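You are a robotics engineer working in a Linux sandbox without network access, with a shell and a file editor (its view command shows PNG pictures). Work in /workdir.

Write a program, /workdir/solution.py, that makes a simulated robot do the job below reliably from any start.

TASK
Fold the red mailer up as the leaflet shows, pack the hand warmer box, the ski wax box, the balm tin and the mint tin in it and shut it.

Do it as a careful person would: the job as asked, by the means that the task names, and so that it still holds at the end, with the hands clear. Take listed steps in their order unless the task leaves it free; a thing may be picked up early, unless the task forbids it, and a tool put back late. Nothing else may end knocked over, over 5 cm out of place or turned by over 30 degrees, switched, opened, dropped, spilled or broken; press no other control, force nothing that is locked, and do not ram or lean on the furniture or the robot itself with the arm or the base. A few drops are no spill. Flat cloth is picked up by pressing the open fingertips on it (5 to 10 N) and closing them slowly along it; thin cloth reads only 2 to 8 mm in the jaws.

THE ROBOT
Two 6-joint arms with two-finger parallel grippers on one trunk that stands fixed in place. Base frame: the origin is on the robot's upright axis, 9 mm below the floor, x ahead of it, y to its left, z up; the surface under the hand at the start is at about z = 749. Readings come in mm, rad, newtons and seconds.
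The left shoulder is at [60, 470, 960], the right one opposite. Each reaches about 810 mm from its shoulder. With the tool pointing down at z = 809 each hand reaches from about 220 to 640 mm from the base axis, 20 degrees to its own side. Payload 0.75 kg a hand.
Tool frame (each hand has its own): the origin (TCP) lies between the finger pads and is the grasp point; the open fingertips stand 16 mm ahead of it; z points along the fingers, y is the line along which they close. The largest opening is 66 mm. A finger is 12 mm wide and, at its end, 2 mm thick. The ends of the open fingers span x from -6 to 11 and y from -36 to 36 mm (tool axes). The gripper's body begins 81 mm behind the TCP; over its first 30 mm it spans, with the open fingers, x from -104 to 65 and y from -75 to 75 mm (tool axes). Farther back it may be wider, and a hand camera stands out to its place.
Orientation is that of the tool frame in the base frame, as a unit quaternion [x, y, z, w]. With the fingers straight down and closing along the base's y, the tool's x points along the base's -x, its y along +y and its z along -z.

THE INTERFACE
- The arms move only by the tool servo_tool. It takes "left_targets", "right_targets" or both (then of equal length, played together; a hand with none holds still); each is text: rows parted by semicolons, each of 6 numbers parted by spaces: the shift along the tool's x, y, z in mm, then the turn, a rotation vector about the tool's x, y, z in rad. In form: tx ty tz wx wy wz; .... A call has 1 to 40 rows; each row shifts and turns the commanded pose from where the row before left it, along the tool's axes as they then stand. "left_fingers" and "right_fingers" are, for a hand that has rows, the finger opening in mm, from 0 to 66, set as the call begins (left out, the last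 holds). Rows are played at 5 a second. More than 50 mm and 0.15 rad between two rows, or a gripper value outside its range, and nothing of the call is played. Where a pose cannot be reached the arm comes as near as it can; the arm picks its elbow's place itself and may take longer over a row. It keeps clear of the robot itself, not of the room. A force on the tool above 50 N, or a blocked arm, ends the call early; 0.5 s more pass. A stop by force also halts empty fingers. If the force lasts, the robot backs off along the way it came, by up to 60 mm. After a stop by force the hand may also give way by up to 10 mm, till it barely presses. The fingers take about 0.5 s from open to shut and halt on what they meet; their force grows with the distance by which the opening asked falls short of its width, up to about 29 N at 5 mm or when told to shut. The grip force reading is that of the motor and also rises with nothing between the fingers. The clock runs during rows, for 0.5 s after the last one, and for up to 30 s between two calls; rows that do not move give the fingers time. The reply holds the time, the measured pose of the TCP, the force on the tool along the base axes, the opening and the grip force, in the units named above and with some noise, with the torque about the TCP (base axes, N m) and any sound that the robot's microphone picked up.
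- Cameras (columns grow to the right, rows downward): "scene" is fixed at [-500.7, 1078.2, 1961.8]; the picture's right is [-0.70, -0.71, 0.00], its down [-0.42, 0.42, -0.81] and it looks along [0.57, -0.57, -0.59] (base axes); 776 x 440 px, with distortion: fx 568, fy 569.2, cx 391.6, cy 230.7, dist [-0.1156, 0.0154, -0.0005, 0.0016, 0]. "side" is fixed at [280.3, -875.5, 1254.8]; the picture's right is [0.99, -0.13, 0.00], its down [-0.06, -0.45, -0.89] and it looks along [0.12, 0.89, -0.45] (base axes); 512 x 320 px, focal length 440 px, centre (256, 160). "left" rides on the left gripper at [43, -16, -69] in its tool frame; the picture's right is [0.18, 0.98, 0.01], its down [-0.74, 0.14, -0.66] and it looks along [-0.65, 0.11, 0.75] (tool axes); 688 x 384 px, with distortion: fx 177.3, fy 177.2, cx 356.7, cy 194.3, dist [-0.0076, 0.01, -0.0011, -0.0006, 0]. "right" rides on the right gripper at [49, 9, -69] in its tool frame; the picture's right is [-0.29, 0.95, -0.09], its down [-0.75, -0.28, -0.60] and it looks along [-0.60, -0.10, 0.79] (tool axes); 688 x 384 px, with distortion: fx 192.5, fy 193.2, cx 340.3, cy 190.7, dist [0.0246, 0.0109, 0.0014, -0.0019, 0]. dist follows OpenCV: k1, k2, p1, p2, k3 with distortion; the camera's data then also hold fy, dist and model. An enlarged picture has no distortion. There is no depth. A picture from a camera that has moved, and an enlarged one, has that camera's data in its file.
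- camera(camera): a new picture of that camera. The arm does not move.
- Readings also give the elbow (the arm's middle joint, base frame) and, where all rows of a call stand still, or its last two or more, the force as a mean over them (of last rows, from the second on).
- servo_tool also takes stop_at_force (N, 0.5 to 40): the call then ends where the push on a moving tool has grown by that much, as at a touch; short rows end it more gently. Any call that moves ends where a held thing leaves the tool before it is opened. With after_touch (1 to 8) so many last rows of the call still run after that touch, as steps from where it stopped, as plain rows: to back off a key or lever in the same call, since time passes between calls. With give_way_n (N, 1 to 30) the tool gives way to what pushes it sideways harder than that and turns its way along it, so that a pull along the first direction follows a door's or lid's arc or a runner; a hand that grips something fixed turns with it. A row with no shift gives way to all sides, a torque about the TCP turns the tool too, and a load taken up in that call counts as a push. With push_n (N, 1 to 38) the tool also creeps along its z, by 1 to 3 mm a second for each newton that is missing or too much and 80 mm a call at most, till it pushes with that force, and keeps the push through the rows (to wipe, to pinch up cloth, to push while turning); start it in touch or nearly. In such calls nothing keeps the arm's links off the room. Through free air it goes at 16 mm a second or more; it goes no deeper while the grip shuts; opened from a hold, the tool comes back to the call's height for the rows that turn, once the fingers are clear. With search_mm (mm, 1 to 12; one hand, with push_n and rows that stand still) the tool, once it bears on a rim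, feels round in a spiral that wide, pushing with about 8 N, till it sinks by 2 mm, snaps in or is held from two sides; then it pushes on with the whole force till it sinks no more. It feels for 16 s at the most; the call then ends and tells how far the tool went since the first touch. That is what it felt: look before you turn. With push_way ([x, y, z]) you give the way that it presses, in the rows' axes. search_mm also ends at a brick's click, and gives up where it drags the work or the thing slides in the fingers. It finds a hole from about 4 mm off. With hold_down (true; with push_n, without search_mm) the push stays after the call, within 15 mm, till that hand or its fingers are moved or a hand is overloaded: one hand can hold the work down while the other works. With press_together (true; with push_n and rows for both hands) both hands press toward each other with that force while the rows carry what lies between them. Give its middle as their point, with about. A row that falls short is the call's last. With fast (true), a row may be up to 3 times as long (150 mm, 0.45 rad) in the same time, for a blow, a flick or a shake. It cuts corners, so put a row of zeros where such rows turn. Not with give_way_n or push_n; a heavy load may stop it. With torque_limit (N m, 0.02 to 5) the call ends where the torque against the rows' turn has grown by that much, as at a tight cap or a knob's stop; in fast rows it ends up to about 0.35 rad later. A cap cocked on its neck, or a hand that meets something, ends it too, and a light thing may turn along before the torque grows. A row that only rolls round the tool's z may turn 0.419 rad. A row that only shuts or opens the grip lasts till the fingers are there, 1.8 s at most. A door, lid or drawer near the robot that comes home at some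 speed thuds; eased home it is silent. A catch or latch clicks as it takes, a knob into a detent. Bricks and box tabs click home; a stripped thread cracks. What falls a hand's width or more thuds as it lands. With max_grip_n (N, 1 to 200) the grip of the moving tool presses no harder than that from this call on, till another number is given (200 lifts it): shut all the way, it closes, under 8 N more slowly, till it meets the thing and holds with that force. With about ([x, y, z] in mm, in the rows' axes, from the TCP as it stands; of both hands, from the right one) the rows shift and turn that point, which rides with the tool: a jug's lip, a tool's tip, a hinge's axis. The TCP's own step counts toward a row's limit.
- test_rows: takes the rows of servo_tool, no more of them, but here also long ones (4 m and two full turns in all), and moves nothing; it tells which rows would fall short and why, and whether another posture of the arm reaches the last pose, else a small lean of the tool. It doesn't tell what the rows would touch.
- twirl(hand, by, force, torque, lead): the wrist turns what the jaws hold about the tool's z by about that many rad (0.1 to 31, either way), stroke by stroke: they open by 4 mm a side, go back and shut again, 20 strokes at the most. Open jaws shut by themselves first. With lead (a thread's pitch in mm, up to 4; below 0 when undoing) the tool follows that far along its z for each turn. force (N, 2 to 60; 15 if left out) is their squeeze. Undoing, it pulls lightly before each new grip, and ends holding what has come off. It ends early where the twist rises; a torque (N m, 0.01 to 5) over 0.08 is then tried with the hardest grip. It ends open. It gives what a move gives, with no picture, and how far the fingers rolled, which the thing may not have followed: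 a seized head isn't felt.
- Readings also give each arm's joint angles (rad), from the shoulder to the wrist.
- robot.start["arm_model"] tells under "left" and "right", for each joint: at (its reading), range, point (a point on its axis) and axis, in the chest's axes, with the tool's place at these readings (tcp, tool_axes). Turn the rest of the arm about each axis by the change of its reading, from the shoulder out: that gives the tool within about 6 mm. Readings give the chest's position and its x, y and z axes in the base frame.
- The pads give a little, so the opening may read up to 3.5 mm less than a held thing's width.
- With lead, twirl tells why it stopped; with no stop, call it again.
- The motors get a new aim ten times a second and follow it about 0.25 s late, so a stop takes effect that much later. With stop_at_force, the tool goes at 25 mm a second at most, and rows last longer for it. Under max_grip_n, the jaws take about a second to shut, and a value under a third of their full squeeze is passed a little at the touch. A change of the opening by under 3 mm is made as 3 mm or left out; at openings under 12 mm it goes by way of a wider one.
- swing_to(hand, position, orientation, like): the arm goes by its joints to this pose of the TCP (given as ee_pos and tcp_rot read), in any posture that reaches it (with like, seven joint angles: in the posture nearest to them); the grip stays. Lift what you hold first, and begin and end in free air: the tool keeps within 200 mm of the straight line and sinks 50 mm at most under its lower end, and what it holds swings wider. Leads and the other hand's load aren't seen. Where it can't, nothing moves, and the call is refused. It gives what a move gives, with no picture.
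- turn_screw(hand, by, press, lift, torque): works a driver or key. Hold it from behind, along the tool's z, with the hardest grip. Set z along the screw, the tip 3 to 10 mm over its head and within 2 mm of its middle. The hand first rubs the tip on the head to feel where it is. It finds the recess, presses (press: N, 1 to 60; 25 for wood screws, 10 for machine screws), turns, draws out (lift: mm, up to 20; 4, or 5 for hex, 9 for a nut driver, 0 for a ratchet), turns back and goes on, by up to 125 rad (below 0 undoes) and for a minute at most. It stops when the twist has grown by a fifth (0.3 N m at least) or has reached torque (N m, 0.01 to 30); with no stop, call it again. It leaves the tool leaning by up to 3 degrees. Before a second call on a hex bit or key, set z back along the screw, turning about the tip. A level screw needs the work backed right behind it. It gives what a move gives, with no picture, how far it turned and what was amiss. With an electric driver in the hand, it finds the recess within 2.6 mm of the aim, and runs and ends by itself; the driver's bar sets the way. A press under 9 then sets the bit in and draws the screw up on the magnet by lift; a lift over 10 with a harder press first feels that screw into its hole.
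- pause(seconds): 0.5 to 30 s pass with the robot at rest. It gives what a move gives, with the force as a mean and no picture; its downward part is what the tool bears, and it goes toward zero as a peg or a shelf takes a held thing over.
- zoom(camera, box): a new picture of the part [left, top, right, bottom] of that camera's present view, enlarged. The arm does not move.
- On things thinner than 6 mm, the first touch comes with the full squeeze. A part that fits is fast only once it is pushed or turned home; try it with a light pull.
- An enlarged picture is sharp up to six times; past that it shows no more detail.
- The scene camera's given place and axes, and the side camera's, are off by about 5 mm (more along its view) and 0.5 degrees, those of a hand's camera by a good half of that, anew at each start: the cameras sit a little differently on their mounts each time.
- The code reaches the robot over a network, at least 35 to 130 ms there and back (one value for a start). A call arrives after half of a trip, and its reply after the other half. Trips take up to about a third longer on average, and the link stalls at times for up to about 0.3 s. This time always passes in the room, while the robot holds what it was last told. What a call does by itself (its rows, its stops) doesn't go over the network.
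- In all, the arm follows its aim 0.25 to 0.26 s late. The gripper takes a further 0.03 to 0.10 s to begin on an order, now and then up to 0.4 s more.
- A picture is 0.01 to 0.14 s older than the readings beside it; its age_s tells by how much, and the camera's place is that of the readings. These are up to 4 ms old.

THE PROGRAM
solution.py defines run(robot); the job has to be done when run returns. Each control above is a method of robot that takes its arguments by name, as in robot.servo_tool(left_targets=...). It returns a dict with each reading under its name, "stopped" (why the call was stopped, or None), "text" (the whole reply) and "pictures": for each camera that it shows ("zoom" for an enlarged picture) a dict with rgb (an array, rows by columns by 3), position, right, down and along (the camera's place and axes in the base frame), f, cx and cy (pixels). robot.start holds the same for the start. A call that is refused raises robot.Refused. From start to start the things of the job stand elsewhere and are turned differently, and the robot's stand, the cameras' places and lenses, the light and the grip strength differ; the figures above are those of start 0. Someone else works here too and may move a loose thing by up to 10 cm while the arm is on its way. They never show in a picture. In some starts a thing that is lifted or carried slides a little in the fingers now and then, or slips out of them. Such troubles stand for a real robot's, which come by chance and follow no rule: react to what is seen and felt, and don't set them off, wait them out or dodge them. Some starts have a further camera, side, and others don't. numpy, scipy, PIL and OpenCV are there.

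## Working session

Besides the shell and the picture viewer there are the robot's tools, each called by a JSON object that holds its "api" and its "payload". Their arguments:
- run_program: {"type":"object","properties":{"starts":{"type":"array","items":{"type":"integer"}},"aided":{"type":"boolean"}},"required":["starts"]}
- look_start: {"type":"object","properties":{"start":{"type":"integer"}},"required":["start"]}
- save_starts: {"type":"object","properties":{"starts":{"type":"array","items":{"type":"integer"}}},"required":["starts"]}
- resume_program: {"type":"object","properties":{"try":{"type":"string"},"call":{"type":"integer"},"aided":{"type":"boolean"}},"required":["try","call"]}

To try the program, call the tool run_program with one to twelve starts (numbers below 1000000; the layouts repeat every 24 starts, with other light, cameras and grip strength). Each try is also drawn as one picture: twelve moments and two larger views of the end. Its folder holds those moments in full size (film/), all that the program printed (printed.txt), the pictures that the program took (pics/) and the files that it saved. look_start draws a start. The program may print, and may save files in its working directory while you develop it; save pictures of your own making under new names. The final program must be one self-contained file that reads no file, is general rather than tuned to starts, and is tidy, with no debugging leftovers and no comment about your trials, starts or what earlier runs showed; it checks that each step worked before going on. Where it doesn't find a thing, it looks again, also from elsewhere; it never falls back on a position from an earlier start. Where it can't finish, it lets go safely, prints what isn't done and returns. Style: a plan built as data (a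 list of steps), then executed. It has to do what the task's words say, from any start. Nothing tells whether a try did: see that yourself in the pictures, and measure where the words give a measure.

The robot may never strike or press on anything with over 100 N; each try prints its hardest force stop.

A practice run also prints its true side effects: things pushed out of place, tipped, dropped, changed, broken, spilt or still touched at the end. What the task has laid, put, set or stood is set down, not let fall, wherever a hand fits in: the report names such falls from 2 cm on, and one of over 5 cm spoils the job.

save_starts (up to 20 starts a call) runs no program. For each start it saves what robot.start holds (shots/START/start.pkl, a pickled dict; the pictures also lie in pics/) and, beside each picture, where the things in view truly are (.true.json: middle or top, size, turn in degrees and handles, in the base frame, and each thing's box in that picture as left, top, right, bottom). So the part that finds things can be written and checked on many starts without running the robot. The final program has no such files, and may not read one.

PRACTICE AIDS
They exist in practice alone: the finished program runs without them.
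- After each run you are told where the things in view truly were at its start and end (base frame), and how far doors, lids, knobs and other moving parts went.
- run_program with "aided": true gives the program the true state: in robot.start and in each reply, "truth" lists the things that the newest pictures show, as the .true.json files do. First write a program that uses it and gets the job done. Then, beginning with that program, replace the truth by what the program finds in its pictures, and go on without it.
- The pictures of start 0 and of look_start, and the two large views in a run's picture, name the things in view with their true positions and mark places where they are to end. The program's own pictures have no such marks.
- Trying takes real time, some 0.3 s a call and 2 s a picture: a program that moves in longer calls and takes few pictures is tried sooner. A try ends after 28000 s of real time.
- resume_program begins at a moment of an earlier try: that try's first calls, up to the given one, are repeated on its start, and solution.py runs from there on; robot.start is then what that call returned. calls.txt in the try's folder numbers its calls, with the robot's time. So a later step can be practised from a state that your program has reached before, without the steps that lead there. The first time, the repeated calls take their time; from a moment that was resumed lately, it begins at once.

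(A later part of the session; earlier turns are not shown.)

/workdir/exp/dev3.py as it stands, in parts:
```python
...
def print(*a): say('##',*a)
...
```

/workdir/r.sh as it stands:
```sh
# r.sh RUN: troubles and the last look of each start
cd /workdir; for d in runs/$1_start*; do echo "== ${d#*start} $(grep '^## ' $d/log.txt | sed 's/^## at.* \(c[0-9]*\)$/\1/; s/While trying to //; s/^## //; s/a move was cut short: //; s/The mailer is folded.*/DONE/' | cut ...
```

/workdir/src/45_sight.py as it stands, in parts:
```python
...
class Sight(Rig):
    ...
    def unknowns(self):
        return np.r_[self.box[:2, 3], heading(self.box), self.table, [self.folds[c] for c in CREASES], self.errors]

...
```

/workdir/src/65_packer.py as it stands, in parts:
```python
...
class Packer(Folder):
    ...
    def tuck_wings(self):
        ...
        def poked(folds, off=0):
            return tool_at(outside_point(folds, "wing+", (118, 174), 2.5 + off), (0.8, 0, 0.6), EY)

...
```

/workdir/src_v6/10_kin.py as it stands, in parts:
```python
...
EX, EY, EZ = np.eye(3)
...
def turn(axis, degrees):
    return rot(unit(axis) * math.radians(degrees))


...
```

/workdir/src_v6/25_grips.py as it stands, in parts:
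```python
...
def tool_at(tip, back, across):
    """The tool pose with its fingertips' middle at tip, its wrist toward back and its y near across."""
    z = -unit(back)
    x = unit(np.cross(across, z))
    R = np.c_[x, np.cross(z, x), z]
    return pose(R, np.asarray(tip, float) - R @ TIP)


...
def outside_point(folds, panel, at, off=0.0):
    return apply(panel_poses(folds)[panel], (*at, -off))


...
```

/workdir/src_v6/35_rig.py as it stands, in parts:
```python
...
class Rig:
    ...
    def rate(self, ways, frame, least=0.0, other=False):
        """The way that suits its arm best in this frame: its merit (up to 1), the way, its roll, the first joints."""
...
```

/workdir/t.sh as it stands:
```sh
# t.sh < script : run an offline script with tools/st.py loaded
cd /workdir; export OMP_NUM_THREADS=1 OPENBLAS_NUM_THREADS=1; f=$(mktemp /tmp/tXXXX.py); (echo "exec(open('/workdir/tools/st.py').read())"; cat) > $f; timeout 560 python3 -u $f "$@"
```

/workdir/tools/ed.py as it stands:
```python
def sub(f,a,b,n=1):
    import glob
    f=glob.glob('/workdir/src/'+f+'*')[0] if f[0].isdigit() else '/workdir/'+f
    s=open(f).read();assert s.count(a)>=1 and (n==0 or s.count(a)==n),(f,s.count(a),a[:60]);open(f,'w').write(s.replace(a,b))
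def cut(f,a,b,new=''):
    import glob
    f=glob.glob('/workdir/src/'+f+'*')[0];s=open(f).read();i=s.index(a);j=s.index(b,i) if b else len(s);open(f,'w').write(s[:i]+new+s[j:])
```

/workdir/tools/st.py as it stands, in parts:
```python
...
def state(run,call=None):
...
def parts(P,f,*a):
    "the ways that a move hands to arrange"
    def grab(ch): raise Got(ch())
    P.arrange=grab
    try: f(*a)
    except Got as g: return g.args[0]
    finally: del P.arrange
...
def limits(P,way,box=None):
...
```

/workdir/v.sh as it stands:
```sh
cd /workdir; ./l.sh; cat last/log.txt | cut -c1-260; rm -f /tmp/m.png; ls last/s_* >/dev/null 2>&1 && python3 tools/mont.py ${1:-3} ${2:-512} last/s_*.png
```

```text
truly, at the end (base frame, mm): red mailer middle [420.0, -21.0, 749.0], turned -110.0 degrees; hand warmer box middle [438.0, 2.0, 759.0], turned -20.0 degrees; red mailer inside top [424.0, -23.0, 751.0], turned -110.0 degrees; ski wax box middle [415.0, -52.0, 760.0], turned -20.0 degrees; balm tin middle [434.0, 4.0, 775.0], turned 28.0 degrees; mint tin middle [415.0, -52.0, 776.0], turned 160.0 degrees; red mailer right wall top middle [390.0, -106.0, 807.0], turned to 89.1 degrees (shut 90.0, open 0.0); red mailer right outer wall middle [388.0, -109.0, 779.0], turned to 89.5 degrees (shut 90.0, open 0.0); red mailer right back ear middle [416.0, -116.0, 776.0], turned to 89.4 degrees (shut 90.0, open 0.0); red mailer right inner wall middle [391.0, -103.0, 779.0], turned to 90.2 degrees (shut 90.0, open 0.0); red mailer right lid wing middle [393.0, -99.0, 784.0], turned to 88.9 degrees (shut 90.0, open 0.0); red mailer right front ear middle [362.0, -96.0, 777.0], turned to 89.4 degrees (shut 90.0, open 0.0); red mailer left front ear middle [424.0, 73.0, 777.0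], turned to 89.4 degrees (shut 90.0, open 0.0); red mailer left wall top middle [451.0, 63.0, 807.0], turned to 94.9 degrees (shut 90.0, open 0.0); red mailer left outer wall middle [452.0, 66.0, 779.0], turned to 89.5 degrees (shut 90.0, open 0.0); red mailer left inner wall middle [450.0, 60.0, 779.0], turned to 84.4 degrees (shut 90.0, open 0.0)
truly, parts that move: red mailer right back ear turns from 90 (shut) to 0 (open) degrees: 0 at the start, -0.4 to 132.1 on the way, 89.4 at the end; red mailer left wall top turns from 90 (shut) to 0 (open) degrees: -0 at the start, -0 to 104 on the way, 94.9 at the end; red mailer left outer wall turns from 90 (shut) to 0 (open) degrees: -0 at the start, -0.8 to 90.4 on the way, 89.5 at the end; red mailer left inner wall turns from 90 (shut) to 0 (open) degrees: -0 at the start, -0 to 110.4 on the way, 84.4 at the end; red mailer right lid wing turns from 90 (shut) to 0 (open) degrees: 0 at the start, 0 to 110.6 on the way, 88.9 at the end; red mailer left front ear turns from 90 (shut) to 0 (open) degrees: -0 at the start, -22.8 to 146.6 on the way, 89.4 at the end; red mailer right outer wall turns from 90 (shut) to 0 (open) degrees: -0 at the start, -0 to 90.4 on the way, 89.5 at the end; red mailer right wall top turns from 90 (shut) to 0 (open) degrees: -0 at the start, -0 to 98 on the way, 89.1 at the end

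start 33: the program ran to its end; ended at 1836 s after 1053 calls; force stops 0; side effects: none; picture: runs/083_start33/film.png
truly, at the start (base frame, mm): red mailer middle [499.0, -24.0, 733.0], turned 81.0 degrees; hand warmer box middle [447.0, -326.0, 740.0], turned 77.0 degrees; red mailer inside top [495.0, -23.0, 735.0], turned 81.0 degrees; ski wax box middle [258.0, 153.0, 740.0], turned 45.0 degrees; balm tin middle [313.0, -269.0, 741.0], turned -78.0 degrees; mint tin middle [420.0, 214.0, 740.0], turned 170.0 degrees; red mailer right lid wing middle [357.0, 103.0, 733.0], turned to 0.0 degrees (shut 90.0, open 0.0); red mailer left lid wing middle [325.0, -100.0, 733.0], turned to 0.0 degrees (shut 90.0, open 0.0); red mailer left back ear middle [403.0, -122.0, 733.0], turned to 0.0 degrees (shut 90.0, open 0.0); red mailer right back ear middle [438.0, 100.0, 733.0], turned to 0.0 degrees (shut 90.0, open 0.0); red mailer lid middle [341.0, 2.0, 733.0], turned to -0.0 degrees (shut 90.0, open 0.0); red mailer tuck flap middle [267.0, 13.0, 733.0], turned to -0.0 degrees (shut 90.0, open 0.0); red mailer left wall top middle [474.0, -177.0, 733.0], turned to -0.0 degrees (shut 90.0, open 0.0); red mailer left outer wall middle [479.0, -145.0, 733.0], turned to -0.0 degrees (shut 90.0, open 0.0); red mailer left inner wall middle [469.0, -208.0, 733.0], turned to -0.0 degrees (shut 90.0, open 0.0); red mailer back wall middle [419.0, -11.0, 733.0], turned to -0.0 degrees (shut 90.0, open 0.0)
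truly, at the end (base frame, mm): red mailer middle [442.0, -57.0, 733.0], turned -111.0 degrees; hand warmer box middle [459.0, -34.0, 743.0], turned -21.0 degrees; red mailer inside top [446.0, -58.0, 735.0], turned -111.0 degrees; ski wax box middle [438.0, -89.0, 743.0], turned 158.0 degrees; balm tin middle [457.0, -33.0, 761.0], turned 113.0 degrees; mint tin middle [436.0, -87.0, 760.0], turned 159.0 degrees; red mailer right wall top middle [410.0, -141.0, 791.0], turned to 90.2 degrees (shut 90.0, open 0.0); red mailer right outer wall middle [408.0, -144.0, 762.0], turned to 89.5 degrees (shut 90.0, open 0.0); red mailer right back ear middle [436.0, -151.0, 760.0], turned to 89.5 degrees (shut 90.0, open 0.0); red mailer right inner wall middle [411.0, -137.0, 763.0], turned to 89.1 degrees (shut 90.0, open 0.0); red mailer right lid wing middle [413.0, -134.0, 768.0], turned to 88.9 degrees (shut 90.0, open 0.0); red mailer right front ear middle [382.0, -130.0, 761.0], turned to 89.4 degrees (shut 90.0, open 0.0); leaflet middle [713.0, 360.0, 864.0], turned -69.0 degrees; red mailer lid middle [443.0, -57.0, 789.0], turned to 91.4 degrees (shut 90.0, open 0.0); red mailer back wall middle [490.0, -75.0, 762.0], turned to 91.3 degrees (shut 90.0, open 0.0); red mailer tuck flap middle [397.0, -39.0, 761.0], turned to 88.2 degrees (shut 90.0, open 0.0)
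truly, parts that move: red mailer right lid wing turns from 90 (shut) to 0 (open) degrees: 0 at the start, 0 to 111 on the way, 88.9 at the end; red mailer left lid wing turns from 90 (shut) to 0 (open) degrees: 0 at the start, 0 to 111.1 on the way, 87.7 at the end; red mailer left back ear turns from 90 (shut) to 0 (open) degrees: 0 at the start, -1.4 to 131.9 on the way, 89.5 at the end; red mailer right back ear turns from 90 (shut) to 0 (open) degrees: 0 at the start, -1.1 to 135.2 on the way, 89.5 at the end; red mailer lid turns from 90 (shut) to 0 (open) degrees: -0 at the start, -2.2 to 91.4 on the way, 91.4 at the end; red mailer tuck flap turns from 90 (shut) to 0 (open) degrees: -0 at the start, -0 to 116.4 on the way, 88.2 at the end; red mailer left wall top turns from 90 (shut) to 0 (open) degrees: -0 at the start, -0 to 99.6 on the way, 87.9 at the end; red mailer left outer wall turns from 90 (shut) to 0 (open) degrees: -0 at the start, -0.1 to 90.5 on the way, 89.6 at the end

start 34: the program ran to its end; ended at 1669 s after 947 calls; force stops 0; side effects: none; picture: runs/083_start34/film.png
truly, at the start (base frame, mm): red mailer middle [364.0, -8.0, 745.0], turned -80.0 degrees; hand warmer box middle [419.0, 312.0, 752.0], turned -8.0 degrees; red mailer inside top [368.0, -7.0, 746.0], turned -80.0 degrees; ski wax box middle [263.0, -281.0, 752.0], turned -171.0 degrees; balm tin middle [536.0, -197.0, 752.0], turned 129.0 degrees; mint tin middle [465.0, 210.0, 752.0], turned 79.0 degrees; red mailer right inner wall middle [397.0, -191.0, 745.0], turned to -0.0 degrees (shut 90.0, open 0.0); red mailer right wall top middle [392.0, -160.0, 745.0], turned to -0.0 degrees (shut 90.0, open 0.0); red mailer right outer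 wall middle [386.0, -128.0, 745.0], turned to -0.0 degrees (shut 90.0, open 0.0); red mailer right front ear middle [306.0, -133.0, 745.0], turned to -0.0 degrees (shut 90.0, open 0.0); red mailer right back ear middle [462.0, -104.0, 745.0], turned to 0.0 degrees (shut 90.0, open 0.0); red mailer left wall top middle [336.0, 145.0, 745.0], turned to -0.0 degrees (shut 90.0, open 0.0); red mailer left inner wall middle [330.0, 176.0, 745.0], turned to -0.0 degrees (shut 90.0, open 0.0); red mailer left outer wall middle [341.0, 113.0, 745.0], turned to -0.0 degrees (shut 90.0, open 0.0); red mailer left front ear middle [265.0, 88.0, 745.0], turned to -0.0 degrees (shut 90.0, open 0.0); red mailer front wall middle [285.0, -22.0, 745.0], turned to 0.0 degrees (shut 90.0, open 0.0)
truly, at the end (base frame, mm): red mailer middle [421.0, -40.0, 745.0], turned -112.0 degrees; hand warmer box middle [437.0, -15.0, 755.0], turned -22.0 degrees; red mailer inside top [425.0, -42.0, 746.0], turned -112.0 degrees; ski wax box middle [418.0, -75.0, 755.0], turned 158.0 degrees; balm tin middle [437.0, -16.0, 773.0], turned -82.0 degrees; mint tin middle [413.0, -69.0, 773.0], turned 157.0 degrees; red mailer right wall top middle [387.0, -124.0, 803.0], turned to 90.1 degrees (shut 90.0, open 0.0); red mailer right outer wall middle [386.0, -127.0, 774.0], turned to 89.5 degrees (shut 90.0, open 0.0); red mailer right back ear middle [414.0, -134.0, 772.0], turned to 89.4 degrees (shut 90.0, open 0.0); red mailer right inner wall middle [389.0, -120.0, 775.0], turned to 89.2 degrees (shut 90.0, open 0.0); red mailer right lid wing middle [391.0, -117.0, 779.0], turned to 88.9 degrees (shut 90.0, open 0.0); red mailer right front ear middle [360.0, -113.0, 773.0], turned to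 89.4 degrees (shut 90.0, open 0.0); red mailer lid middle [421.0, -40.0, 800.0], turned to 91.4 degrees (shut 90.0, open 0.0); red mailer left front ear middle [428.0, 55.0, 773.0], turned to 89.4 degrees (shut 90.0, open 0.0); red mailer back wall middle [468.0, -59.0, 774.0], turned to 91.3 degrees (shut 90.0, open 0.0); red mailer left wall top middle [455.0, 44.0, 802.0], turned to 94.7 degrees (shut 90.0, open 0.0)
truly, parts that move: red mailer right inner wall turns from 90 (shut) to 0 (open) degrees: -0 at the start, -0 to 106.4 on the way, 89.2 at the end; red mailer right wall top turns from 90 (shut) to 0 (open) degrees: -0 at the start, -0 to 98.5 on the way, 90.1 at the end; red mailer right outer wall turns from 90 (shut) to 0 (open) degrees: -0 at the start, -0.8 to 90.4 on the way, 89.5 at the end; red mailer right front ear turns from 90 (shut) to 0 (open) degrees: -0 at the start, -20.1 to 160.8 on the way, 89.4 at the end; red mailer right back ear turns from 90 (shut) to 0 (open) degrees: 0 at the start, -0.6 to 131.9 on the way, 89.4 at the end; red mailer left wall top turns from 90 (shut) to 0 (open) degrees: -0 at the start, -0 to 98.5 on the way, 94.7 at the end; red mailer left inner wall turns from 90 (shut) to 0 (open) degrees: -0 at the start, -0.1 to 108.5 on the way, 85.7 at the end; red mailer left outer wall turns from 90 (shut) to 0 (open) degrees: -0 at the start, -0 to 90.4 on the way, 89.6 at the end

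start 35: the program ran to its end; ended at 1612 s after 884 calls; force stops 0; side effects: none; picture: runs/083_start35/film.png
truly, at the start (base frame, mm): red mailer middle [335.0, 147.0, 751.0], turned -79.0 degrees; hand warmer box middle [342.0, 409.0, 758.0], turned 14.0 degrees; red mailer inside top [339.0, 148.0, 753.0], turned -79.0 degrees; ski wax box middle [263.0, 518.0, 758.0], turned 47.0 degrees; balm tin middle [492.0, -212.0, 759.0], turned 122.0 degrees; mint tin middle [482.0, -99.0, 758.0], turned 121.0 degrees; red mailer right front ear middle [279.0, 21.0, 751.0], turned to -0.0 degrees (shut 90.0, open 0.0); red mailer right outer wall middle [359.0, 27.0, 751.0], turned to -0.0 degrees (shut 90.0, open 0.0); red mailer right wall top middle [365.0, -5.0, 751.0], turned to -0.0 degrees (shut 90.0, open 0.0); red mailer left back ear middle [390.0, 272.0, 751.0], turned to 0.0 degrees (shut 90.0, open 0.0); red mailer left inner wall middle [298.0, 329.0, 751.0], turned to -0.0 degrees (shut 90.0, open 0.0); red mailer left wall top middle [305.0, 299.0, 751.0], turned to -0.0 degrees (shut 90.0, open 0.0); red mailer right inner wall middle [371.0, -36.0, 751.0], turned to -0.0 degrees (shut 90.0, open 0.0); red mailer left outer wall middle [311.0, 267.0, 751.0], turned to -0.0 degrees (shut 90.0, open 0.0); red mailer left lid wing middle [471.0, 279.0, 751.0], turned to 0.0 degrees (shut 90.0, open 0.0); red mailer front wall middle [256.0, 131.0, 751.0], turned to 0.0 degrees (shut 90.0, open 0.0)
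truly, at the end (base frame, mm): red mailer middle [467.0, -55.0, 751.0], turned -107.0 degrees; hand warmer box middle [479.0, -27.0, 761.0], turned -18.0 degrees; red mailer inside top [471.0, -56.0, 753.0], turned -107.0 degrees; ski wax box middle [462.0, -86.0, 761.0], turned 163.0 degrees; balm tin middle [480.0, -31.0, 779.0], turned -162.0 degrees; mint tin middle [459.0, -85.0, 778.0], turned 162.0 degrees; red mailer right wall top middle [441.0, -141.0, 809.0], turned to 88.2 degrees (shut 90.0, open 0.0); red mailer right outer wall middle [440.0, -144.0, 780.0], turned to 89.5 degrees (shut 90.0, open 0.0); red mailer right front ear middle [413.0, -133.0, 779.0], turned to 89.4 degrees (shut 90.0, open 0.0); red mailer right inner wall middle [442.0, -138.0, 781.0], turned to 91.1 degrees (shut 90.0, open 0.0); red mailer right lid wing middle [445.0, -134.0, 786.0], turned to 88.9 degrees (shut 90.0, open 0.0); red mailer right back ear middle [469.0, -149.0, 778.0], turned to 89.4 degrees (shut 90.0, open 0.0); leaflet middle [693.0, 528.0, 882.0], turned -100.0 degrees; red mailer lid middle [467.0, -55.0, 807.0], turned to 91.4 degrees (shut 90.0, open 0.0); red mailer front wall middle [417.0, -40.0, 780.0], turned to 89.1 degrees (shut 90.0, open 0.0); red mailer tuck flap middle [420.0, -41.0, 779.0], turned to 88.2 degrees (shut 90.0, open 0.0)
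truly, parts that move: red mailer right front ear turns from 90 (shut) to 0 (open) degrees: -0 at the start, -16.8 to 146.7 on the way, 89.4 at the end; red mailer right outer wall turns from 90 (shut) to 0 (open) degrees: -0 at the start, -0 to 90.4 on the way, 89.5 at the end; red mailer right wall top turns from 90 (shut) to 0 (open) degrees: -0 at the start, -0.1 to 105.6 on the way, 88.2 at the end; red mailer left back ear turns from 90 (shut) to 0 (open) degrees: 0 at the start, -1.3 to 131.3 on the way, 89.5 at the end; red mailer left inner wall turns from 90 (shut) to 0 (open) degrees: -0 at the start, -0 to 106.1 on the way, 84.4 at the end; red mailer left wall top turns from 90 (shut) to 0 (open) degrees: -0 at the start, -0 to 100.7 on the way, 94.9 at the end; red mailer right inner wall turns from 90 (shut) to 0 (open) degrees: -0 at the start, -0.7 to 106.5 on the way, 91.1 at the end; red mailer left outer wall turns from 90 (shut) to 0 (open) degrees: -0 at the start, -0 to 90.4 on the way, 89.5 at the end

start 36: the program ran to its end; ended at 1580 s after 864 calls; force stops 0; side effects: none; picture: runs/083_start36/film.png
truly, at the start (base frame, mm): red mailer middle [402.0, -147.0, 750.0], turned -100.0 degrees; hand warmer box middle [398.0, -443.0, 756.0], turned -63.0 degrees; red mailer inside top [405.0, -148.0, 751.0], turned -100.0 degrees; ski wax box middle [585.0, 220.0, 757.0], turned -52.0 degrees; balm tin middle [539.0, 125.0, 757.0], turned -98.0 degrees; mint tin middle [489.0, -369.0, 756.0], turned 67.0 degrees; red mailer right inner wall middle [368.0, -331.0, 750.0], turned to -0.0 degrees (shut 90.0, open 0.0); red mailer right wall top middle [373.0, -300.0, 750.0], turned to -0.0 degrees (shut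 90.0, open 0.0); red mailer right back ear middle [459.0, -272.0, 750.0], turned to 0.0 degrees (shut 90.0, open 0.0); red mailer right outer wall middle [379.0, -268.0, 750.0], turned to -0.0 degrees (shut 90.0, open 0.0); red mailer right lid wing middle [540.0, -278.0, 750.0], turned to 0.0 degrees (shut 90.0, open 0.0); red mailer left front ear middle [344.0, -23.0, 750.0], turned to -0.0 degrees (shut 90.0, open 0.0); red mailer right front ear middle [303.0, -244.0, 750.0], turned to -0.0 degrees (shut 90.0, open 0.0); red mailer left inner wall middle [435.0, 36.0, 750.0], turned to -0.0 degrees (shut 90.0, open 0.0); red mailer left wall top middle [430.0, 5.0, 750.0], turned to -0.0 degrees (shut 90.0, open 0.0); red mailer back wall middle [481.0, -162.0, 750.0], turned to -0.0 degrees (shut 90.0, open 0.0)
truly, at the end (base frame, mm): red mailer middle [452.0, -54.0, 750.0], turned -114.0 degrees; hand warmer box middle [473.0, -30.0, 759.0], turned -23.0 degrees; red mailer inside top [455.0, -56.0, 751.0], turned -114.0 degrees; ski wax box middle [448.0, -93.0, 760.0], turned -24.0 degrees; balm tin middle [469.0, -29.0, 777.0], turned -136.0 degrees; mint tin middle [445.0, -86.0, 777.0], turned 157.0 degrees; red mailer right wall top middle [415.0, -137.0, 807.0], turned to 93.4 degrees (shut 90.0, open 0.0); red mailer right outer wall middle [414.0, -140.0, 779.0], turned to 89.5 degrees (shut 90.0, open 0.0); red mailer right back ear middle [441.0, -148.0, 777.0], turned to 89.5 degrees (shut 90.0, open 0.0); red mailer right inner wall middle [417.0, -133.0, 779.0], turned to 85.9 degrees (shut 90.0, open 0.0); red mailer right lid wing middle [419.0, -130.0, 784.0], turned to 88.9 degrees (shut 90.0, open 0.0); red mailer right front ear middle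 [388.0, -125.0, 778.0], turned to 89.4 degrees (shut 90.0, open 0.0); red mailer lid middle [452.0, -54.0, 805.0], turned to 91.4 degrees (shut 90.0, open 0.0); red mailer back wall middle [498.0, -75.0, 779.0], turned to 91.3 degrees (shut 90.0, open 0.0)
truly, parts that move: red mailer right inner wall turns from 90 (shut) to 0 (open) degrees: -0 at the start, -0.3 to 107.8 on the way, 85.9 at the end; red mailer right wall top turns from 90 (shut) to 0 (open) degrees: -0 at the start, -0 to 104.1 on the way, 93.4 at the end; red mailer right back ear turns from 90 (shut) to 0 (open) degrees: 0 at the start, -0.2 to 134.2 on the way, 89.5 at the end; red mailer right outer wall turns from 90 (shut) to 0 (open) degrees: -0 at the start, -1.7 to 90.5 on the way, 89.5 at the end; red mailer right lid wing turns from 90 (shut) to 0 (open) degrees: 0 at the start, 0 to 110.1 on the way, 88.9 at the end; red mailer left front ear turns from 90 (shut) to 0 (open) degrees: -0 at the start, -21.1 to 146 on the way, 89.4 at the end; red mailer right front ear turns from 90 (shut) to 0 (open) degrees: -0 at the start, -22.7 to 153.3 on the way, 89.4 at the end; red mailer left inner wall turns from 90 (shut) to 0 (open) degrees: -0 at the start, -0 to 108.7 on the way, 84.3 at the end
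```

```bash
cd /workdir; ./r.sh 083; grep -n '^# fold_flaps' runs/083_start29/log.txt; awk '/^# fold_flaps/{f=1} f' runs/083_start29/log.txt | cut -c1-150 | head -90
```

```text
== 23 DONE; | shut c882 t1510 v129:2 cpu1 (452 -62 -108) d2,-3,-1 lid=85/92 tuck=90 w+=90 w-=91
== 24 pack the mint tin: stopped in row 8 (left hand): the held thing left the tool.;c728;DONE; | shut c892 t1617 v130:2 cpu1 (460 -63 -111) d-1,0,0 lid=92 tuck=90 w+=90 t-=90/95 i-=90/84 w-=92/89
== 26 DONE; | shut c845 t1475 v126:2 cpu1 (446 -57 -110) d1,-2,0 lid=90 tuck=90 w+=90 t-=90/95 w-=92
== 29 pack the balm tin: the balm tin has been moved.;c722;shut the lid: the lid's wings have not gone in.;c881;shut the lid: the lid's wings have not gone in.;c933;shut the lid: the lid's wings have not gone in.;c962;shut the lid: the lid's wings have not gone in.;c1009;shut the lid: the lid's wings have not gone in.;c1038;shut the lid: the lid's wings have not gone in.;c1089;stop; | shift c1078 t1854 v162:2 cpu1 (409 -26 -101) d-1,1,1 t+=90/95 i+=90/84
== 30 DONE; | shut c869 t1518 v125:2 cpu1 (446 -76 -114) d2,-1,-1 lid=92 tuck=90 w+=90 t-=90/95 w-=92
== 31 DONE; | shut c858 t1536 v124:2 cpu1 (419 -21 -110) d-1,0,0 lid=92 tuck=90 w+=90 t-=90/95 w-=92/89
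== 33 DONE; | shut c1052 t1833 v153:2 cpu1 (436 -54 -111) d0,2,0 lid=92 tuck=90 w+=90 w-=92
== 34 clear the middle of the table: the hand warmer box has been moved.;c123;DONE; | shut c946 t1665 v140:2 cpu1 (429 -43 -113) d1,0,0 lid=92 tuck=90 w+=90 t-=90/95 w-=92/88
== 35 DONE; | shut c882 t1606 v131:2 cpu1 (462 -57 -107) d2,-3,0 lid=84/91 tuck=90 w+=90 t-=90/95 i-=90/84 w-=92
== 36 DONE; | shut c862 t1574 v125:2 cpu1 (452 -52 -113) d-1,0,1 lid=92 tuck=90 w+=90 t-=90/95 w-=92/89
370:# fold_flaps c851 t1454 v134:2 cpu1 (397 -26 -95) d0,0,0 tuck=58 w+=57 w-=56
# fold_flaps c851 t1454 v134:2 cpu1 (397 -26 -95) d0,0,0 tuck=58 w+=57 w-=56
   glance v136
   pinch c857 r 0,0,0 w25.8  
   pinch c858 r -1,0,0 w8.7  
  moved hand warmer box [469.0, -23.0, 755.0] -20.0 0 in box [-27.9   3.7  10.4]
  moved ski wax box [454.0, -86.0, 756.0] -20.0 0 in box [36.4 11.1 11.4]
  moved balm tin [469.0, -27.0, 772.0] -177.0 0 in box [-24.2   5.   27.4]
  moved mint tin [447.0, -85.0, 773.0] 159.0 0 in box [37.8  4.2 28.4]
   lead_ c859 r 0,0,0 w8.7 d3,-64,15 
   fold c860 r 0,1,0 w25.7 d3,-64,15 t+=91
   fold c861 r 0,-1,-1 w25.7 d3,-64,15 
# shift c869 t1486 v137:2 cpu1 (459 -46 -110) d0,1,0 
   glance v139
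   pinch c876 l -1,0,-1 w21.9  
   pinch c877 l -1,1,-1 w1.9  
  moved hand warmer box [450.0, -17.0, 755.0] -39.0 0 in box [-28.9   2.3  10.4]
  moved ski wax box [415.0, -71.0, 756.0] -40.0 0 in box [35.1  9.1 11.4]
  moved balm tin [449.0, -21.0, 772.0] 164.0 0 in box [-25.2   4.1  27.4]
  moved mint tin [409.0, -69.0, 773.0] 140.0 0 in box [37.3  3.2 28.4]
  LAG left [ -62.   48.  101.  131.   60. -157.] [-0.2 -1.4 -1.1  0.3 -0.1 -0.9] [ 0.4 -2.1  4.1]
   tuck_ c880 l 8,5,20 w2.7 r -1,4,2 w0.0 d-9,28,19 tuck=56 t+=96 i+=84 w+=54 w-=108
  moved hand warmer box [455.0, -9.0, 757.0] -30.0 2 in box [-27.6   3.7  11.4]
  moved ski wax box [430.0, -69.0, 758.0] -30.0 2 in box [36.9 12.1 12.4]
  moved balm tin [455.0, -13.0, 774.0] 174.0 2 in box [-24.1   5.7  28.4]
  moved mint tin [425.0, -68.0, 775.0] 150.0 2 in box [38.5  7.2 29.4]
   tuck_ c881 l 1,2,4 w2.0 r 0,-1,-1 w0.0 d6,25,10 tilt2 lid=-5 w-=64
## While trying to shut the lid: the lid's wings have not gone in.
## at [('shut', 1970), ('tuck_wings', 1949)] c881
   relea c883 l -1,1,1 w20.1 d6,23,10 lid=2
   relea c885 l 1,1,0 w20.1 d6,23,10 
   relea c887 r 1,-1,-1 w18.0 d6,23,10 
   relea c889 r -1,1,0 w18.0 d6,23,10 
  moved hand warmer box [457.0, -1.0, 755.0] -34.0 0 in box [-27.5   3.2  10.4]
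  moved ski wax box [428.0, -59.0, 756.0] -34.0 0 in box [36.8 11.6 11.4]
  moved balm tin [456.0, -5.0, 772.0] 170.0 0 in box [-23.6   4.6  27.4]
  moved mint tin [422.0, -58.0, 773.0] 146.0 0 in box [39.4  6.  28.4]
# recover c904 t1550 v140:3 cpu4 (442 -19 -124) d-1,1,0 t+=90/95 i+=90/84 w-=64
   glance v143
   pinch c911 r -1,1,-1 w26.0  w+=56
   pinch c912 r 0,1,-2 w8.7  i+=86
  moved hand warmer box [457.0, -35.0, 755.0] -24.0 0 in box [-26.7   3.4  10.4]
  moved ski wax box [438.0, -97.0, 756.0] -25.0 0 in box [37.7 11.3 11.4]
  moved balm tin [457.0, -39.0, 772.0] 180.0 0 in box [-23.1   5.1  27.4]
  moved mint tin [433.0, -98.0, 773.0] 156.0 0 in box [40.6  7.1 28.4]
   lead_ c913 r 0,1,-3 w8.7 d-32,-17,-10 
   fold c914 r 1,2,-3 w25.7 d-32,-17,-10 t+=94
   fold c915 r 1,1,-1 w25.7 d-32,-17,-10 
# shift c922 t1584 v144:2 cpu1 (445 -55 -114) d0,0,0 
   glance v146
   pinch c928 l 0,0,0 w21.9  
   pinch c929 l 0,1,1 w1.9  
  moved hand warmer box [441.0, -22.0, 755.0] -41.0 0 in box [-26.1   2.1  10.4]
  moved ski wax box [405.0, -78.0, 756.0] -42.0 0 in box [39.6 12.8 11.4]
  moved balm tin [440.0, -26.0, 772.0] 163.0 0 in box [-22.4   4.   27.4]
  moved mint tin [400.0, -77.0, 773.0] 139.0 0 in box [42.2  8.4 28.4]
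  LAG left [ -61.   46.  102.  134.   54. -157.] [ 0.1 -1.8 -0.3  0.2  0.6 -1.6] [ 2.2 -2.4  4.9]
   tuck_ c932 l 2,6,23 w2.7 r 1,2,2 w0.0 d-1,27,18 tuck=48 t+=96 i+=83 w+=54 w-=109
  moved hand warmer box [439.0, -21.0, 763.0] -29.0 10 in box [-26.9   6.   10.4]
  moved ski wax box [413.0, -82.0, 762.0] -31.0 10 in box [38.7 15.1  9.4]
  moved balm tin [441.0, -27.0, 779.0] 174.0 10 in box [-22.8  10.8  26.4]
  moved mint tin [413.0, -86.0, 779.0] 150.0 10 in box [42.2 17.2 26.4]
   tuck_ c933 l 0,2,5 w2.0 r 0,1,-1 w0.0 d3,28,7 tilt10 w-=69
## While trying to shut the lid: the lid's wings have not gone in.
## at [('shut', 1970), ('tuck_wings', 1949)] c933
  moved hand warmer box [442.0, -24.0, 755.0] -30.0 0 in box [-26.8   3.8  10.4]
  moved ski wax box [416.0, -84.0, 756.0] -32.0 0 in box [38.1 12.4 11.4]
  moved balm tin [444.0, -28.0, 772.0] 174.0 0 in box [-24.4   7.5  27.4]
  moved mint tin [413.0, -87.0, 773.0] 149.0 0 in box [42.2 11.3 28.4]
   relea c935 l -1,2,2 w19.9 d2,22,7 lid=6 w-=65
   relea c937 l 0,1,-3 w19.9 d2,21,8 
   relea c939 r 0,0,0 w18.0 d2,21,8 
   relea c941 r 0,-1,-1 w18.0 d2,21,8 
# recover c951 t1639 v147:2 cpu1 (428 -43 -122) d0,0,0 tuck=48 t+=90/95 i+=90/84
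   glance v149
   pinch c957 l -1,0,-2 w23.0  
   pinch c958 l -1,0,-2 w1.9  w-=63
  moved hand warmer box [431.0, -12.0, 755.0] -48.0 0 in box [-26.5   4.5  10.4]
  moved ski wax box [387.0, -61.0, 756.0] -49.0 0 in box [38.8 12.6 11.4]
  moved balm tin [431.0, -17.0, 772.0] 156.0 0 in box [-23.3   8.3  27.4]
  moved mint tin [384.0, -63.0, 773.0] 132.0 0 in box [42.4 12.2 28.4]
  LAG left [ -58.   41.  109.  147.   48. -164.] [ 0.  -1.6 -0.5 -0.   0.3 -1. ] [ 1.3 -3.   5.5]
   tuck_ c961 l 2,6,20 w2.7 r 1,5,1 w0.0 d-1,27,17 tuck=44 w-=108
  moved hand warmer box [431.0, -11.0, 759.0] -38.0 5 in box [-26.5   5.2  10.4]
  moved ski wax box [395.0, -67.0, 759.0] -40.0 5 in box [39.5 13.6 10.4]
  moved balm tin [433.0, -17.0, 776.0] 165.0 5 in box [-23.2  10.5  27.4]
  moved mint tin [395.0, -72.0, 776.0] 142.0 5 in box [43.3 16.8 27.4]
   tuck_ c962 l 2,3,4 w2.2 r -1,-1,-1 w0.0 d3,24,8 tilt5 lid=2 w-=71
## While trying to shut the lid: the lid's wings have not gone in.
## at [('shut', 1970), ('tuck_wings', 1949)] c962
  moved hand warmer box [432.0, -12.0, 755.0] -39.0 0 in box [-26.5   5.2  10.4]
```

```bash
cd /workdir && cat > /tmp/o.py <<'E'
STOP_AFTER=1
SPLIT=('tuck_wings',)
E
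tools/res.sh 083_start29 869; cat src/20_model.py src/25_grips.py
```

```text
# ---------------------------------------------------------------- the mailer and the hands as shapes
# Mailer frame: origin on the table under the middle of the floor panel, x along the floor, y toward the lid.

CARD, WALL = 2.8, 9.6                # thickness of the card and of a finished side wall


def mailer_panels():
    """name -> (parent, point on the crease, crease axis, outline on the flat blank)."""
    def both(half):
        return half + [(-x, y) for x, y in reversed(half)]

    ear = [(90, 54.3), (132.5, 54.3), (136.5, 58.5), (136.5, 91), (112, 105), (90, 106.5)]
    wing = [(82, 111.5), (90, 112.5), (98, 116.5), (106, 122), (116, 132), (125, 145), (130.7, 153), (130.7, 185),
            (82, 201.5)]
    panels = {
        "floor": (None, (0, 0), EX, both([(93.3, -51.5), (93.3, 51.5)])),
        "front": ("floor", (0, -51.5), -EX, both([(90, -108.7), (90, -51.5)])),
        "back": ("floor", (0, 51.5), EX, both([(90, 51.5), (90, 109.4)])),
        "lid": ("back", (0, 109.4), EX, both([(82, 109.4), (82, 208.5)])),
        "tuck": ("lid", (0, 208.5), EX, both([(77.3, 208.5), (77.3, 237), (75.5, 246), (70.5, 253), (63, 258),
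                                              (54.5, 259.7)])),
    }
    for tag, s in (("+", 1), ("-", -1)):
        for name, parent, x, outline in (
                ("outer", "floor", 93.3, [(93.3, -52.6), (151.3, -52.6), (151.3, 52.6), (93.3, 52.6)]),
                ("top", "outer" + tag, 151.3, [(151.3, -48.5), (158.1, -48.3), (158.1, 48.3), (151.3, 48.5)]),
                ("inner", "top" + tag, 158.1, [(158.1, -48.3), (213.2, -45.6), (213.2, 45.6), (158.1, 48.3)]),
                ("front ear", "front", 90, [(x, -y) for x, y in reversed(ear)]),
                ("back ear", "back", 90, ear),
                ("wing", "lid", 82, wing)):
            panels[name + tag] = (parent, (s * x, 0), -s * EY, [(s * u, v) for u, v in outline[::s]])
    return {name: (parent, vec(*at, CARD / 2), axis, np.array(outline, float))
            for name, (parent, at, axis, outline) in panels.items()}


PANELS = mailer_panels()
CREASES = [name for name in PANELS if name != "floor"]


def panel_poses(folds):
    """For crease angles in degrees: what carries each panel from the flat blank to its place."""
    poses = {"floor": np.eye(4)}
    for name in CREASES:
        parent, at, axis, _ = PANELS[name]
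        R = rot(axis * math.radians(folds.get(name, 0.0)))
        poses[name] = poses[parent] @ pose(R, at - R @ at)
    return poses


def inside_by(outline, points):
    """How far 2-D points lie inside a convex anticlockwise outline (below 0: outside)."""
    along = np.roll(outline, -1, 0) - outline
    inward = np.c_[-along[:, 1], along[:, 0]] / np.linalg.norm(along, axis=1)[:, None]
    return (points @ inward.T - (outline * inward).sum(1)).min(-1)


TIP = vec(2.5, 0, 15.5)


def block(xs, ys, zs):
    return np.stack(np.meshgrid(xs, ys, zs, indexing="ij"), -1).reshape(-1, 3).astype(float)


def finger_hull(s):
    sections = ((0, -5.6, 5.6, 0, 1.8), (44, -21.5, 16, 4.4, 24.5), (60, -27.5, 22, 6, 27.5), (70, -31, 26, 7, 27.7),
                (91, -22.5, 17.5, 7.3, 27.7))
    return np.array([TIP + (x, s * y, -up) for up, x0, x1, y0, y1 in sections for x in (x0, x1) for y in (y0, y1)])


# The convex pieces of a shut gripper in the tool frame, each with the way that it moves as the jaws open.
HAND = [(ConvexHull(corners), way) for corners, way in (
    (finger_hull(1), 0.5), (finger_hull(-1), -0.5),
    (np.vstack([block((-19, 19), (-75, 75), (-75.5,)), block((-24, 24), (-75, 75), (-102,))]), 0),
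    (block((-37, 19), (-22, 22), (-90, -175)), 0), (block((-30, 30), (-30, 30), (-175, -225)), 0),
    (np.vstack([block((19,), (-25, 25), (-84, -102)), block((48, 78), (-34, 34), (-70, -98))]), 0),
    (np.array([(x, y, z) for x, z in ((-116, -122), (-104, -100), (-37, -122), (-37, -138), (-75, -141))
               for y in (-23, 23)], float), 0))]


def hand_hulls(opening):
    return [hull.points + EY * way * opening for hull, way in HAND]


HAND_CORNERS = np.vstack(hand_hulls(66))


def hand_gap(T, opening, points):
    """How far each point lies outside a gripper at pose T."""
    points = apply(inv(T), points)
    return np.min([((points - EY * way * opening) @ hull.equations[:, :3].T + hull.equations[:, 3]).max(1)
                   for hull, way in HAND], 0)


def spread(outline, step):
    """Points along the rim of a panel and, more thinly, over its face."""
    rim = [a + (b - a) * s for a, b in zip(outline, np.roll(outline, -1, 0))
           for s in np.arange(0, 1, 1 / math.ceil(np.linalg.norm(b - a) / step))]
    low, high = outline.min(0), outline.max(0)
    face = np.mgrid[low[0]:high[0]:2 * step, low[1]:high[1]:2 * step].reshape(2, -1).T
    points = np.vstack([rim, face[inside_by(outline, face) > 2]])
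    return np.c_[points, np.full(len(points), CARD / 2)]


CARD_POINTS = {name: spread(panel[3], 5.0) for name, panel in PANELS.items()}
HAND_EDGES = [np.vstack([np.linspace(a, b, 2 + int(np.linalg.norm(a - b) / 25))
                         for a, b in hull.points[hull.simplices[:, :2]]] + [hull.points]) for hull, _ in HAND]


def hand_points(opening):
    return np.vstack([points + EY * way * opening for points, (_, way) in zip(HAND_EDGES, HAND)])


def card(folds, *without):
    """Points all over the mailer when it is folded so, but for some panels. An upright lid gives way, so a slight
    bend of its flaps hardly counts."""
    eased = {flap: folds[flap] / 3 for flap in ("tuck", "wing+", "wing-") if folds[flap] < 35 < folds["back"]}
    poses = panel_poses({**folds, **eased})
    return np.vstack([NOTHING] + [apply(poses[name], CARD_POINTS[name]) for name in PANELS if name not in without])
# ---------------------------------------------------------------- ways to put the fingers on the card
# All in the mailer's frame. A side is 1 (its panels end in "+") or -1.

TAG = {1: "+", -1: "-"}
WORKER = {1: "right", -1: "left"}    # the hand on each side when the front wall faces the robot


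def tool_at(tip, back, across):
    """The tool pose with its fingertips' middle at tip, its wrist toward back and its y near across."""
    z = -unit(back)
    x = unit(np.cross(across, z))
    R = np.c_[x, np.cross(z, x), z]
    return pose(R, np.asarray(tip, float) - R @ TIP)


def tip_of(T):
    return apply(T, TIP)


def backed(T, by):
    return T @ pose(p=(0, 0, -by))


def raised(T, by):
    return pose(p=(0, 0, by)) @ T


def outside_point(folds, panel, at, off=0.0):
    return apply(panel_poses(folds)[panel], (*at, -off))


def stages(folds, key):
    """Crease angles from these on to those of a key, in small steps."""
    n = max(1, math.ceil(max(abs(angle - folds[crease]) for crease, angle in key.items()) / 9))
    return [{**folds, **{c: folds[c] + (angle - folds[c]) * (i + 1) / n for c, angle in key.items()}} for i in range(n)]


def pinch_pose(folds, panel, at, toward, thick=CARD):
    """Fingers on both faces of a panel at a point of the flat blank, the wrist toward an angle in its plane."""
    return panel_poses(folds)[panel] @ tool_at((*at, thick / 2), turn(EZ, toward) @ EX, EZ)


def crank_pose(flap, at, lean, angle, opening, height=0.0):
    """One fingertip on the card at a point behind a flap's crease, the other toward its edge and raised by an angle.
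    The hand leans along the crease, and so stands on the fingertips' corners."""
    axis = PANELS[flap][2]
    inward, R = np.cross(axis, EZ), turn(axis, angle)
    pivot = vec(*at, CARD + height + 2 * max(0.0, math.sin(math.radians(angle))))
    R = R @ turn(inward, lean)
    return tool_at(pivot + R @ (5.6 * np.sign(lean) * axis - inward * opening / 2), R @ EZ, R @ inward)


def scoop_pose(side, x, z, slope):
    """Fingers above and below a side strip, the wrist outward and up by slope, and leaning away from the lid."""
    R = turn(-side * EY, slope)
    return tool_at((side * x, -24, z), R @ EX * side - 0.35 * EY, R @ EZ)


def straddle(side, outer, top, inner):
    """One fingertip behind the inner wall and one behind the outer wall of a side strip: the pose and the opening."""
    folds = {"outer" + TAG[side]: outer, "top" + TAG[side]: top, "inner" + TAG[side]: inner}
    touch = outside_point(folds, "inner" + TAG[side], (side * 188, -8))
    R = turn(side * EY, min(56, 180 - outer - (top + inner) / 2))
    across, normal = R @ EX * side, panel_poses(folds)["outer" + TAG[side]][:3, 2]
    opening = (outside_point(folds, "outer" + TAG[side], (side * 120, 0)) - touch) @ normal / (across @ normal + 1e-9)
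    opening = opening if 0 < opening < 55 and outer >= 80 else 55
    skew = np.interp(outer + top + inner, (200, 260), (0, 0.45))
    return tool_at(touch + across * opening / 2, R @ EZ - skew * EY, across), opening


def wall_grip(side, height=42.0, opening=9.0, lean=0.0):
    """Fingers down both faces of a rolled side wall, the outer one on it."""
    R = turn(side * EY, lean)
    return tool_at(vec(side * 94.7, -5, height) - R @ EX * side * opening / 2, R @ EZ - 0.47 * EY, R @ EX * side)
```

{"api": "resume_program", "payload": {"try": "083_start29", "call": 868, "aided": true}}

```text
start 29: the program ran to its end; ended at 1582 s after 60 calls; force stops 0; side effects: none; picture: runs/084_start29/film.png
truly, at the start (base frame, mm): red mailer middle [324.0, 19.0, 746.0], turned -79.0 degrees; hand warmer box middle [589.0, -208.0, 752.0], turned -122.0 degrees; red mailer inside top [328.0, 20.0, 747.0], turned -79.0 degrees; ski wax box middle [378.0, 308.0, 753.0], turned -149.0 degrees; balm tin middle [228.0, 253.0, 753.0], turned 87.0 degrees; mint tin middle [310.0, -273.0, 752.0], turned 116.0 degrees; red mailer left back ear middle [381.0, 145.0, 746.0], turned to 0.0 degrees (shut 90.0, open 0.0); red mailer left inner wall middle [289.0, 202.0, 746.0], turned to -0.0 degrees (shut 90.0, open 0.0); red mailer left wall top middle [295.0, 171.0, 746.0], turned to -0.0 degrees (shut 90.0, open 0.0); red mailer left outer wall middle [301.0, 140.0, 746.0], turned to -0.0 degrees (shut 90.0, open 0.0); red mailer left lid wing middle [462.0, 150.0, 746.0], turned to 0.0 degrees (shut 90.0, open 0.0); red mailer left front ear middle [225.0, 115.0, 746.0], turned to -0.0 degrees (shut 90.0, open 0.0); red mailer back wall middle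 [403.0, 34.0, 746.0], turned to -0.0 degrees (shut 90.0, open 0.0); red mailer right front ear middle [267.0, -106.0, 746.0], turned to -0.0 degrees (shut 90.0, open 0.0); red mailer lid middle [481.0, 49.0, 746.0], turned to -0.0 degrees (shut 90.0, open 0.0); red mailer right outer wall middle [347.0, -101.0, 746.0], turned to -0.0 degrees (shut 90.0, open 0.0)
truly, at the end (base frame, mm): red mailer middle [456.0, -57.0, 746.0], turned -108.0 degrees; hand warmer box middle [469.0, -29.0, 755.0], turned -19.0 degrees; red mailer inside top [460.0, -59.0, 747.0], turned -108.0 degrees; ski wax box middle [453.0, -92.0, 756.0], turned -20.0 degrees; balm tin middle [469.0, -32.0, 772.0], turned -176.0 degrees; mint tin middle [446.0, -90.0, 773.0], turned 160.0 degrees; red mailer right wall top middle [428.0, -143.0, 804.0], turned to 91.3 degrees (shut 90.0, open 0.0); red mailer right outer wall middle [427.0, -146.0, 775.0], turned to 89.5 degrees (shut 90.0, open 0.0); red mailer right front ear middle [400.0, -133.0, 774.0], turned to 89.4 degrees (shut 90.0, open 0.0); leaflet middle [655.0, 332.0, 877.0], turned -72.0 degrees; red mailer right inner wall middle [429.0, -139.0, 775.0], turned to 88.0 degrees (shut 90.0, open 0.0); red mailer right lid wing middle [431.0, -136.0, 780.0], turned to 88.9 degrees (shut 90.0, open 0.0); red mailer right back ear middle [455.0, -152.0, 773.0], turned to 89.4 degrees (shut 90.0, open 0.0); red mailer lid middle [457.0, -57.0, 801.0], turned to 91.5 degrees (shut 90.0, open 0.0); red mailer front wall middle [407.0, -41.0, 774.0], turned to 89.3 degrees (shut 90.0, open 0.0); red mailer tuck flap middle [410.0, -42.0, 774.0], turned to 88.0 degrees (shut 90.0, open 0.0)
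truly, parts that move: red mailer left back ear turns from 90 (shut) to 0 (open) degrees: 0 at the start, -1.6 to 131.7 on the way, 89.4 at the end; red mailer left inner wall turns from 90 (shut) to 0 (open) degrees: -0 at the start, -0.6 to 104.6 on the way, 88.5 at the end; red mailer left wall top turns from 90 (shut) to 0 (open) degrees: -0 at the start, -0.3 to 104.6 on the way, 90.8 at the end; red mailer left outer wall turns from 90 (shut) to 0 (open) degrees: -0 at the start, -0.2 to 90.4 on the way, 89.5 at the end; red mailer left lid wing turns from 90 (shut) to 0 (open) degrees: 0 at the start, 0 to 110.5 on the way, 88.9 at the end; red mailer left front ear turns from 90 (shut) to 0 (open) degrees: -0 at the start, -18.1 to 146 on the way, 89.4 at the end; red mailer back wall turns from 90 (shut) to 0 (open) degrees: -0 at the start, -0.1 to 135.5 on the way, 91.2 at the end; red mailer right front ear turns from 90 (shut) to 0 (open) degrees: -0 at the start, -16.8 to 146.7 on the way, 89.4 at the end
```

```bash
cd /workdir && grep -v moved runs/084_start29/log.txt | cut -c1-130 | head -32; for d in runs/08[13]_start*; do echo -n "${d#*/}: "; grep -m1 'tuck_ ' $d/log.txt | cut -c10-100; done
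```

```text
   glance v0
   pinch c878 l 0,0,-1 w21.9  F=90 B=90 tuck=58 o+=90 t+=91 i+=88 fe+=89 be+=89 w+=56 o-=90 t-=91 i-=89 fe-=89 be-=89 w-=56
   pinch c879 l 0,0,-1 w1.9  
   . c882 l 0,0,-2 w1.9 r -1,0,2 w0.0  w+=61
   . c883 l 0,3,0 w1.9 r 0,0,2 w0.0  w-=71
   . c884 l 0,2,-1 w1.9 r 0,1,2 w0.0  w+=63 w-=87
   . c885 l -2,1,0 w1.9 r 0,1,0 w0.0 d3,7,4 w+=71 w-=104
   . c886 l -4,2,0 w1.9 r 0,0,0 w0.0  w+=106 w-=95
   . c887 l -4,2,0 w1.9 r -1,2,-2 w0.0 d0,-7,-4 w+=108 w-=92
   . c888 l -1,1,1 w1.9 r 1,-1,-2 w0.0 d0,-3,-2 w-=94
   tuck_ c889 l 1,2,4 w1.9 r 1,0,-1 w0.0 d-1,-4,1 tilt2 w+=94
   tuck_ c890 r 1,0,-3 w0.0  tilt2 w+=87 w-=93
   shut c894 r 0,2,4 w60.7  lid=39 tuck=65
   let_g c895 l 0,2,3 w12.1  tuck=66 w-=88
   let_g c896 l 0,0,-3 w11.9  
   shut c897 l 1,-1,-1 w11.9  
   hold_ c901 l -1,1,2 w0.0  
   hold_ c902 l -1,1,-1 w0.0  
   shut c903 r 0,1,1 w60.9  
   shut c904 r 0,-1,1 w58.0  lid=43 tuck=73
   shut c905 r -3,-2,3 w50.5  tuck=92
   shut c906 r -3,-3,4 w43.7  lid=46 tuck=102
   shut c907 r -3,-2,5 w34.9 d-3,-6,-2 lid=51 tuck=113
   shut c908 r -2,-2,5 w35.4 d-3,-9,-3 lid=59 tuck=110
   shut c909 r 1,-2,-1 w35.2 d-6,-12,-4 lid=64 tuck=106
   shut c910 r 1,2,0 w37.1 d-6,-13,-3 lid=69 tuck=104
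   shut c911 r 0,1,1 w36.7 d-5,-11,-3 lid=74 tuck=102
   shut c912 r 0,2,0 w39.8 d-5,-11,-3 lid=76 w+=89
   shut c913 r 1,1,-1 w59.8 d-5,-4,-1 lid=80 tuck=98
   shut c914 r 0,1,0 w59.8 d-6,-3,-1 lid=85 tuck=94
   shut c915 r 0,2,0 w59.8 d-6,-3,-1 lid=92 tuck=88
   shut c916 r 1,3,-1 w59.7 d-6,-3,-1 
081_start18: c796 l -1,2,3 w1.9 r 0,-1,1 w0.0 d1,-6,-1 w+=91 w-=92
081_start19: c779 l -2,3,5 w1.8 r 1,0,-1 w0.0 d3,-6,-1 tilt2 w+=88 w-=92
081_start20: c924 l -3,2,3 w1.8 r -1,1,1 w0.0 d4,-3,-1 w+=90 w-=92
081_start21: c847 l -2,2,3 w2.1 r 0,1,0 w0.0  w+=90 w-=92
081_start22: c931 l -2,3,2 w1.8 r 0,1,-1 w0.0 d1,-3,-1 w+=90 w-=92
081_start23: 081_start25: c850 l -1,3,4 w1.8 r 0,-1,0 w0.0 d2,-6,0 tilt2 w+=90 w-=93
081_start27: c925 l -2,2,2 w1.8 r 0,0,0 w0.0 d2,-4,0 tilt2 w+=89 w-=92
081_start28: c905 l -1,0,1 w1.7 r 1,1,-1 w0.0 d2,-4,-1 tilt2 w+=90 w-=92
081_start32: c947 l 0,2,4 w2.0 r 1,1,-2 w0.0 d1,-4,0 tilt2 w+=91 w-=92
083_start23: c841 l -1,1,2 w1.8 r 0,0,-1 w0.0 d4,-8,-1 tilt3 w+=91 w-=92
083_start24: c848 l -2,2,5 w1.9 r 0,1,0 w0.0 d2,-6,0 tilt2 w+=88 w-=92
083_start26: c803 l -3,2,2 w1.8 r 0,-1,0 w0.0 d4,-4,-1 w+=89 w-=92
083_start29: c880 l 8,5,20 w2.7 r -1,4,2 w0.0 d-9,28,19 tuck=56 t+=96 i+=84 w+=54 w-=108
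083_start30: c829 l -2,3,5 w1.9 r 0,0,1 w0.0 d5,-11,0 tilt5 w+=89 w-=94
083_start31: c816 l 0,3,4 w1.8 r -1,0,-2 w0.0 d-1,-5,0 tilt3 w+=93 w-=92
083_start33: c1012 l 0,1,2 w1.7 r 1,0,-2 w0.0 d0,-4,0 tilt2 w+=90 w-=92
083_start34: c906 l -1,1,3 w2.0 r 1,2,-2 w0.0 d1,-5,-1 tilt2 w+=92 w-=91
083_start35: c840 l 1,4,5 w1.8 r -1,-1,-1 w0.0 d2,-8,0 tilt3 w+=94 w-=93
083_start36: c818 l -2,3,5 w1.9 r 0,0,-1 w0.0 d2,-6,0 tilt2 w+=90 w-=92
```

```bash
cd /workdir && python3 - <<'E'
import sys;sys.path.insert(0,'tools')
from ed import *
sub('65','''            return tool_at(outside_point(folds, "wing+", (118, 174), 2.5 + off), (0.8, 0, 0.6), EY)''',
'''            R = turn(EZ, -BETA)
            return tool_at(outside_point(folds, "wing+", (116, 169), 2.5 + off), R @ (0.8, 0, 0.6), R @ EY)''')
E
./t.sh <<'E'
import st
for run,c in (('083_start29',869),('083_start31',805),('083_start30',820),('083_start35',832)):
    P=state(run,c);print(P.unknowns()[:3],P.folds['wing+'])
    for b in (0,35,50,60):
        st.BETA=b;ps=parts(P,P.tuck_wings);print(b,[round(P.rate(w,P.box,-2)[0],2) for w in ps],limits(P,ps[1][0]))
E
```

```text
Traceback (most recent call last):
  File "/tmp/tb3aK.py", line 2, in <module>
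    import st
ModuleNotFoundError: No module named 'st'
```

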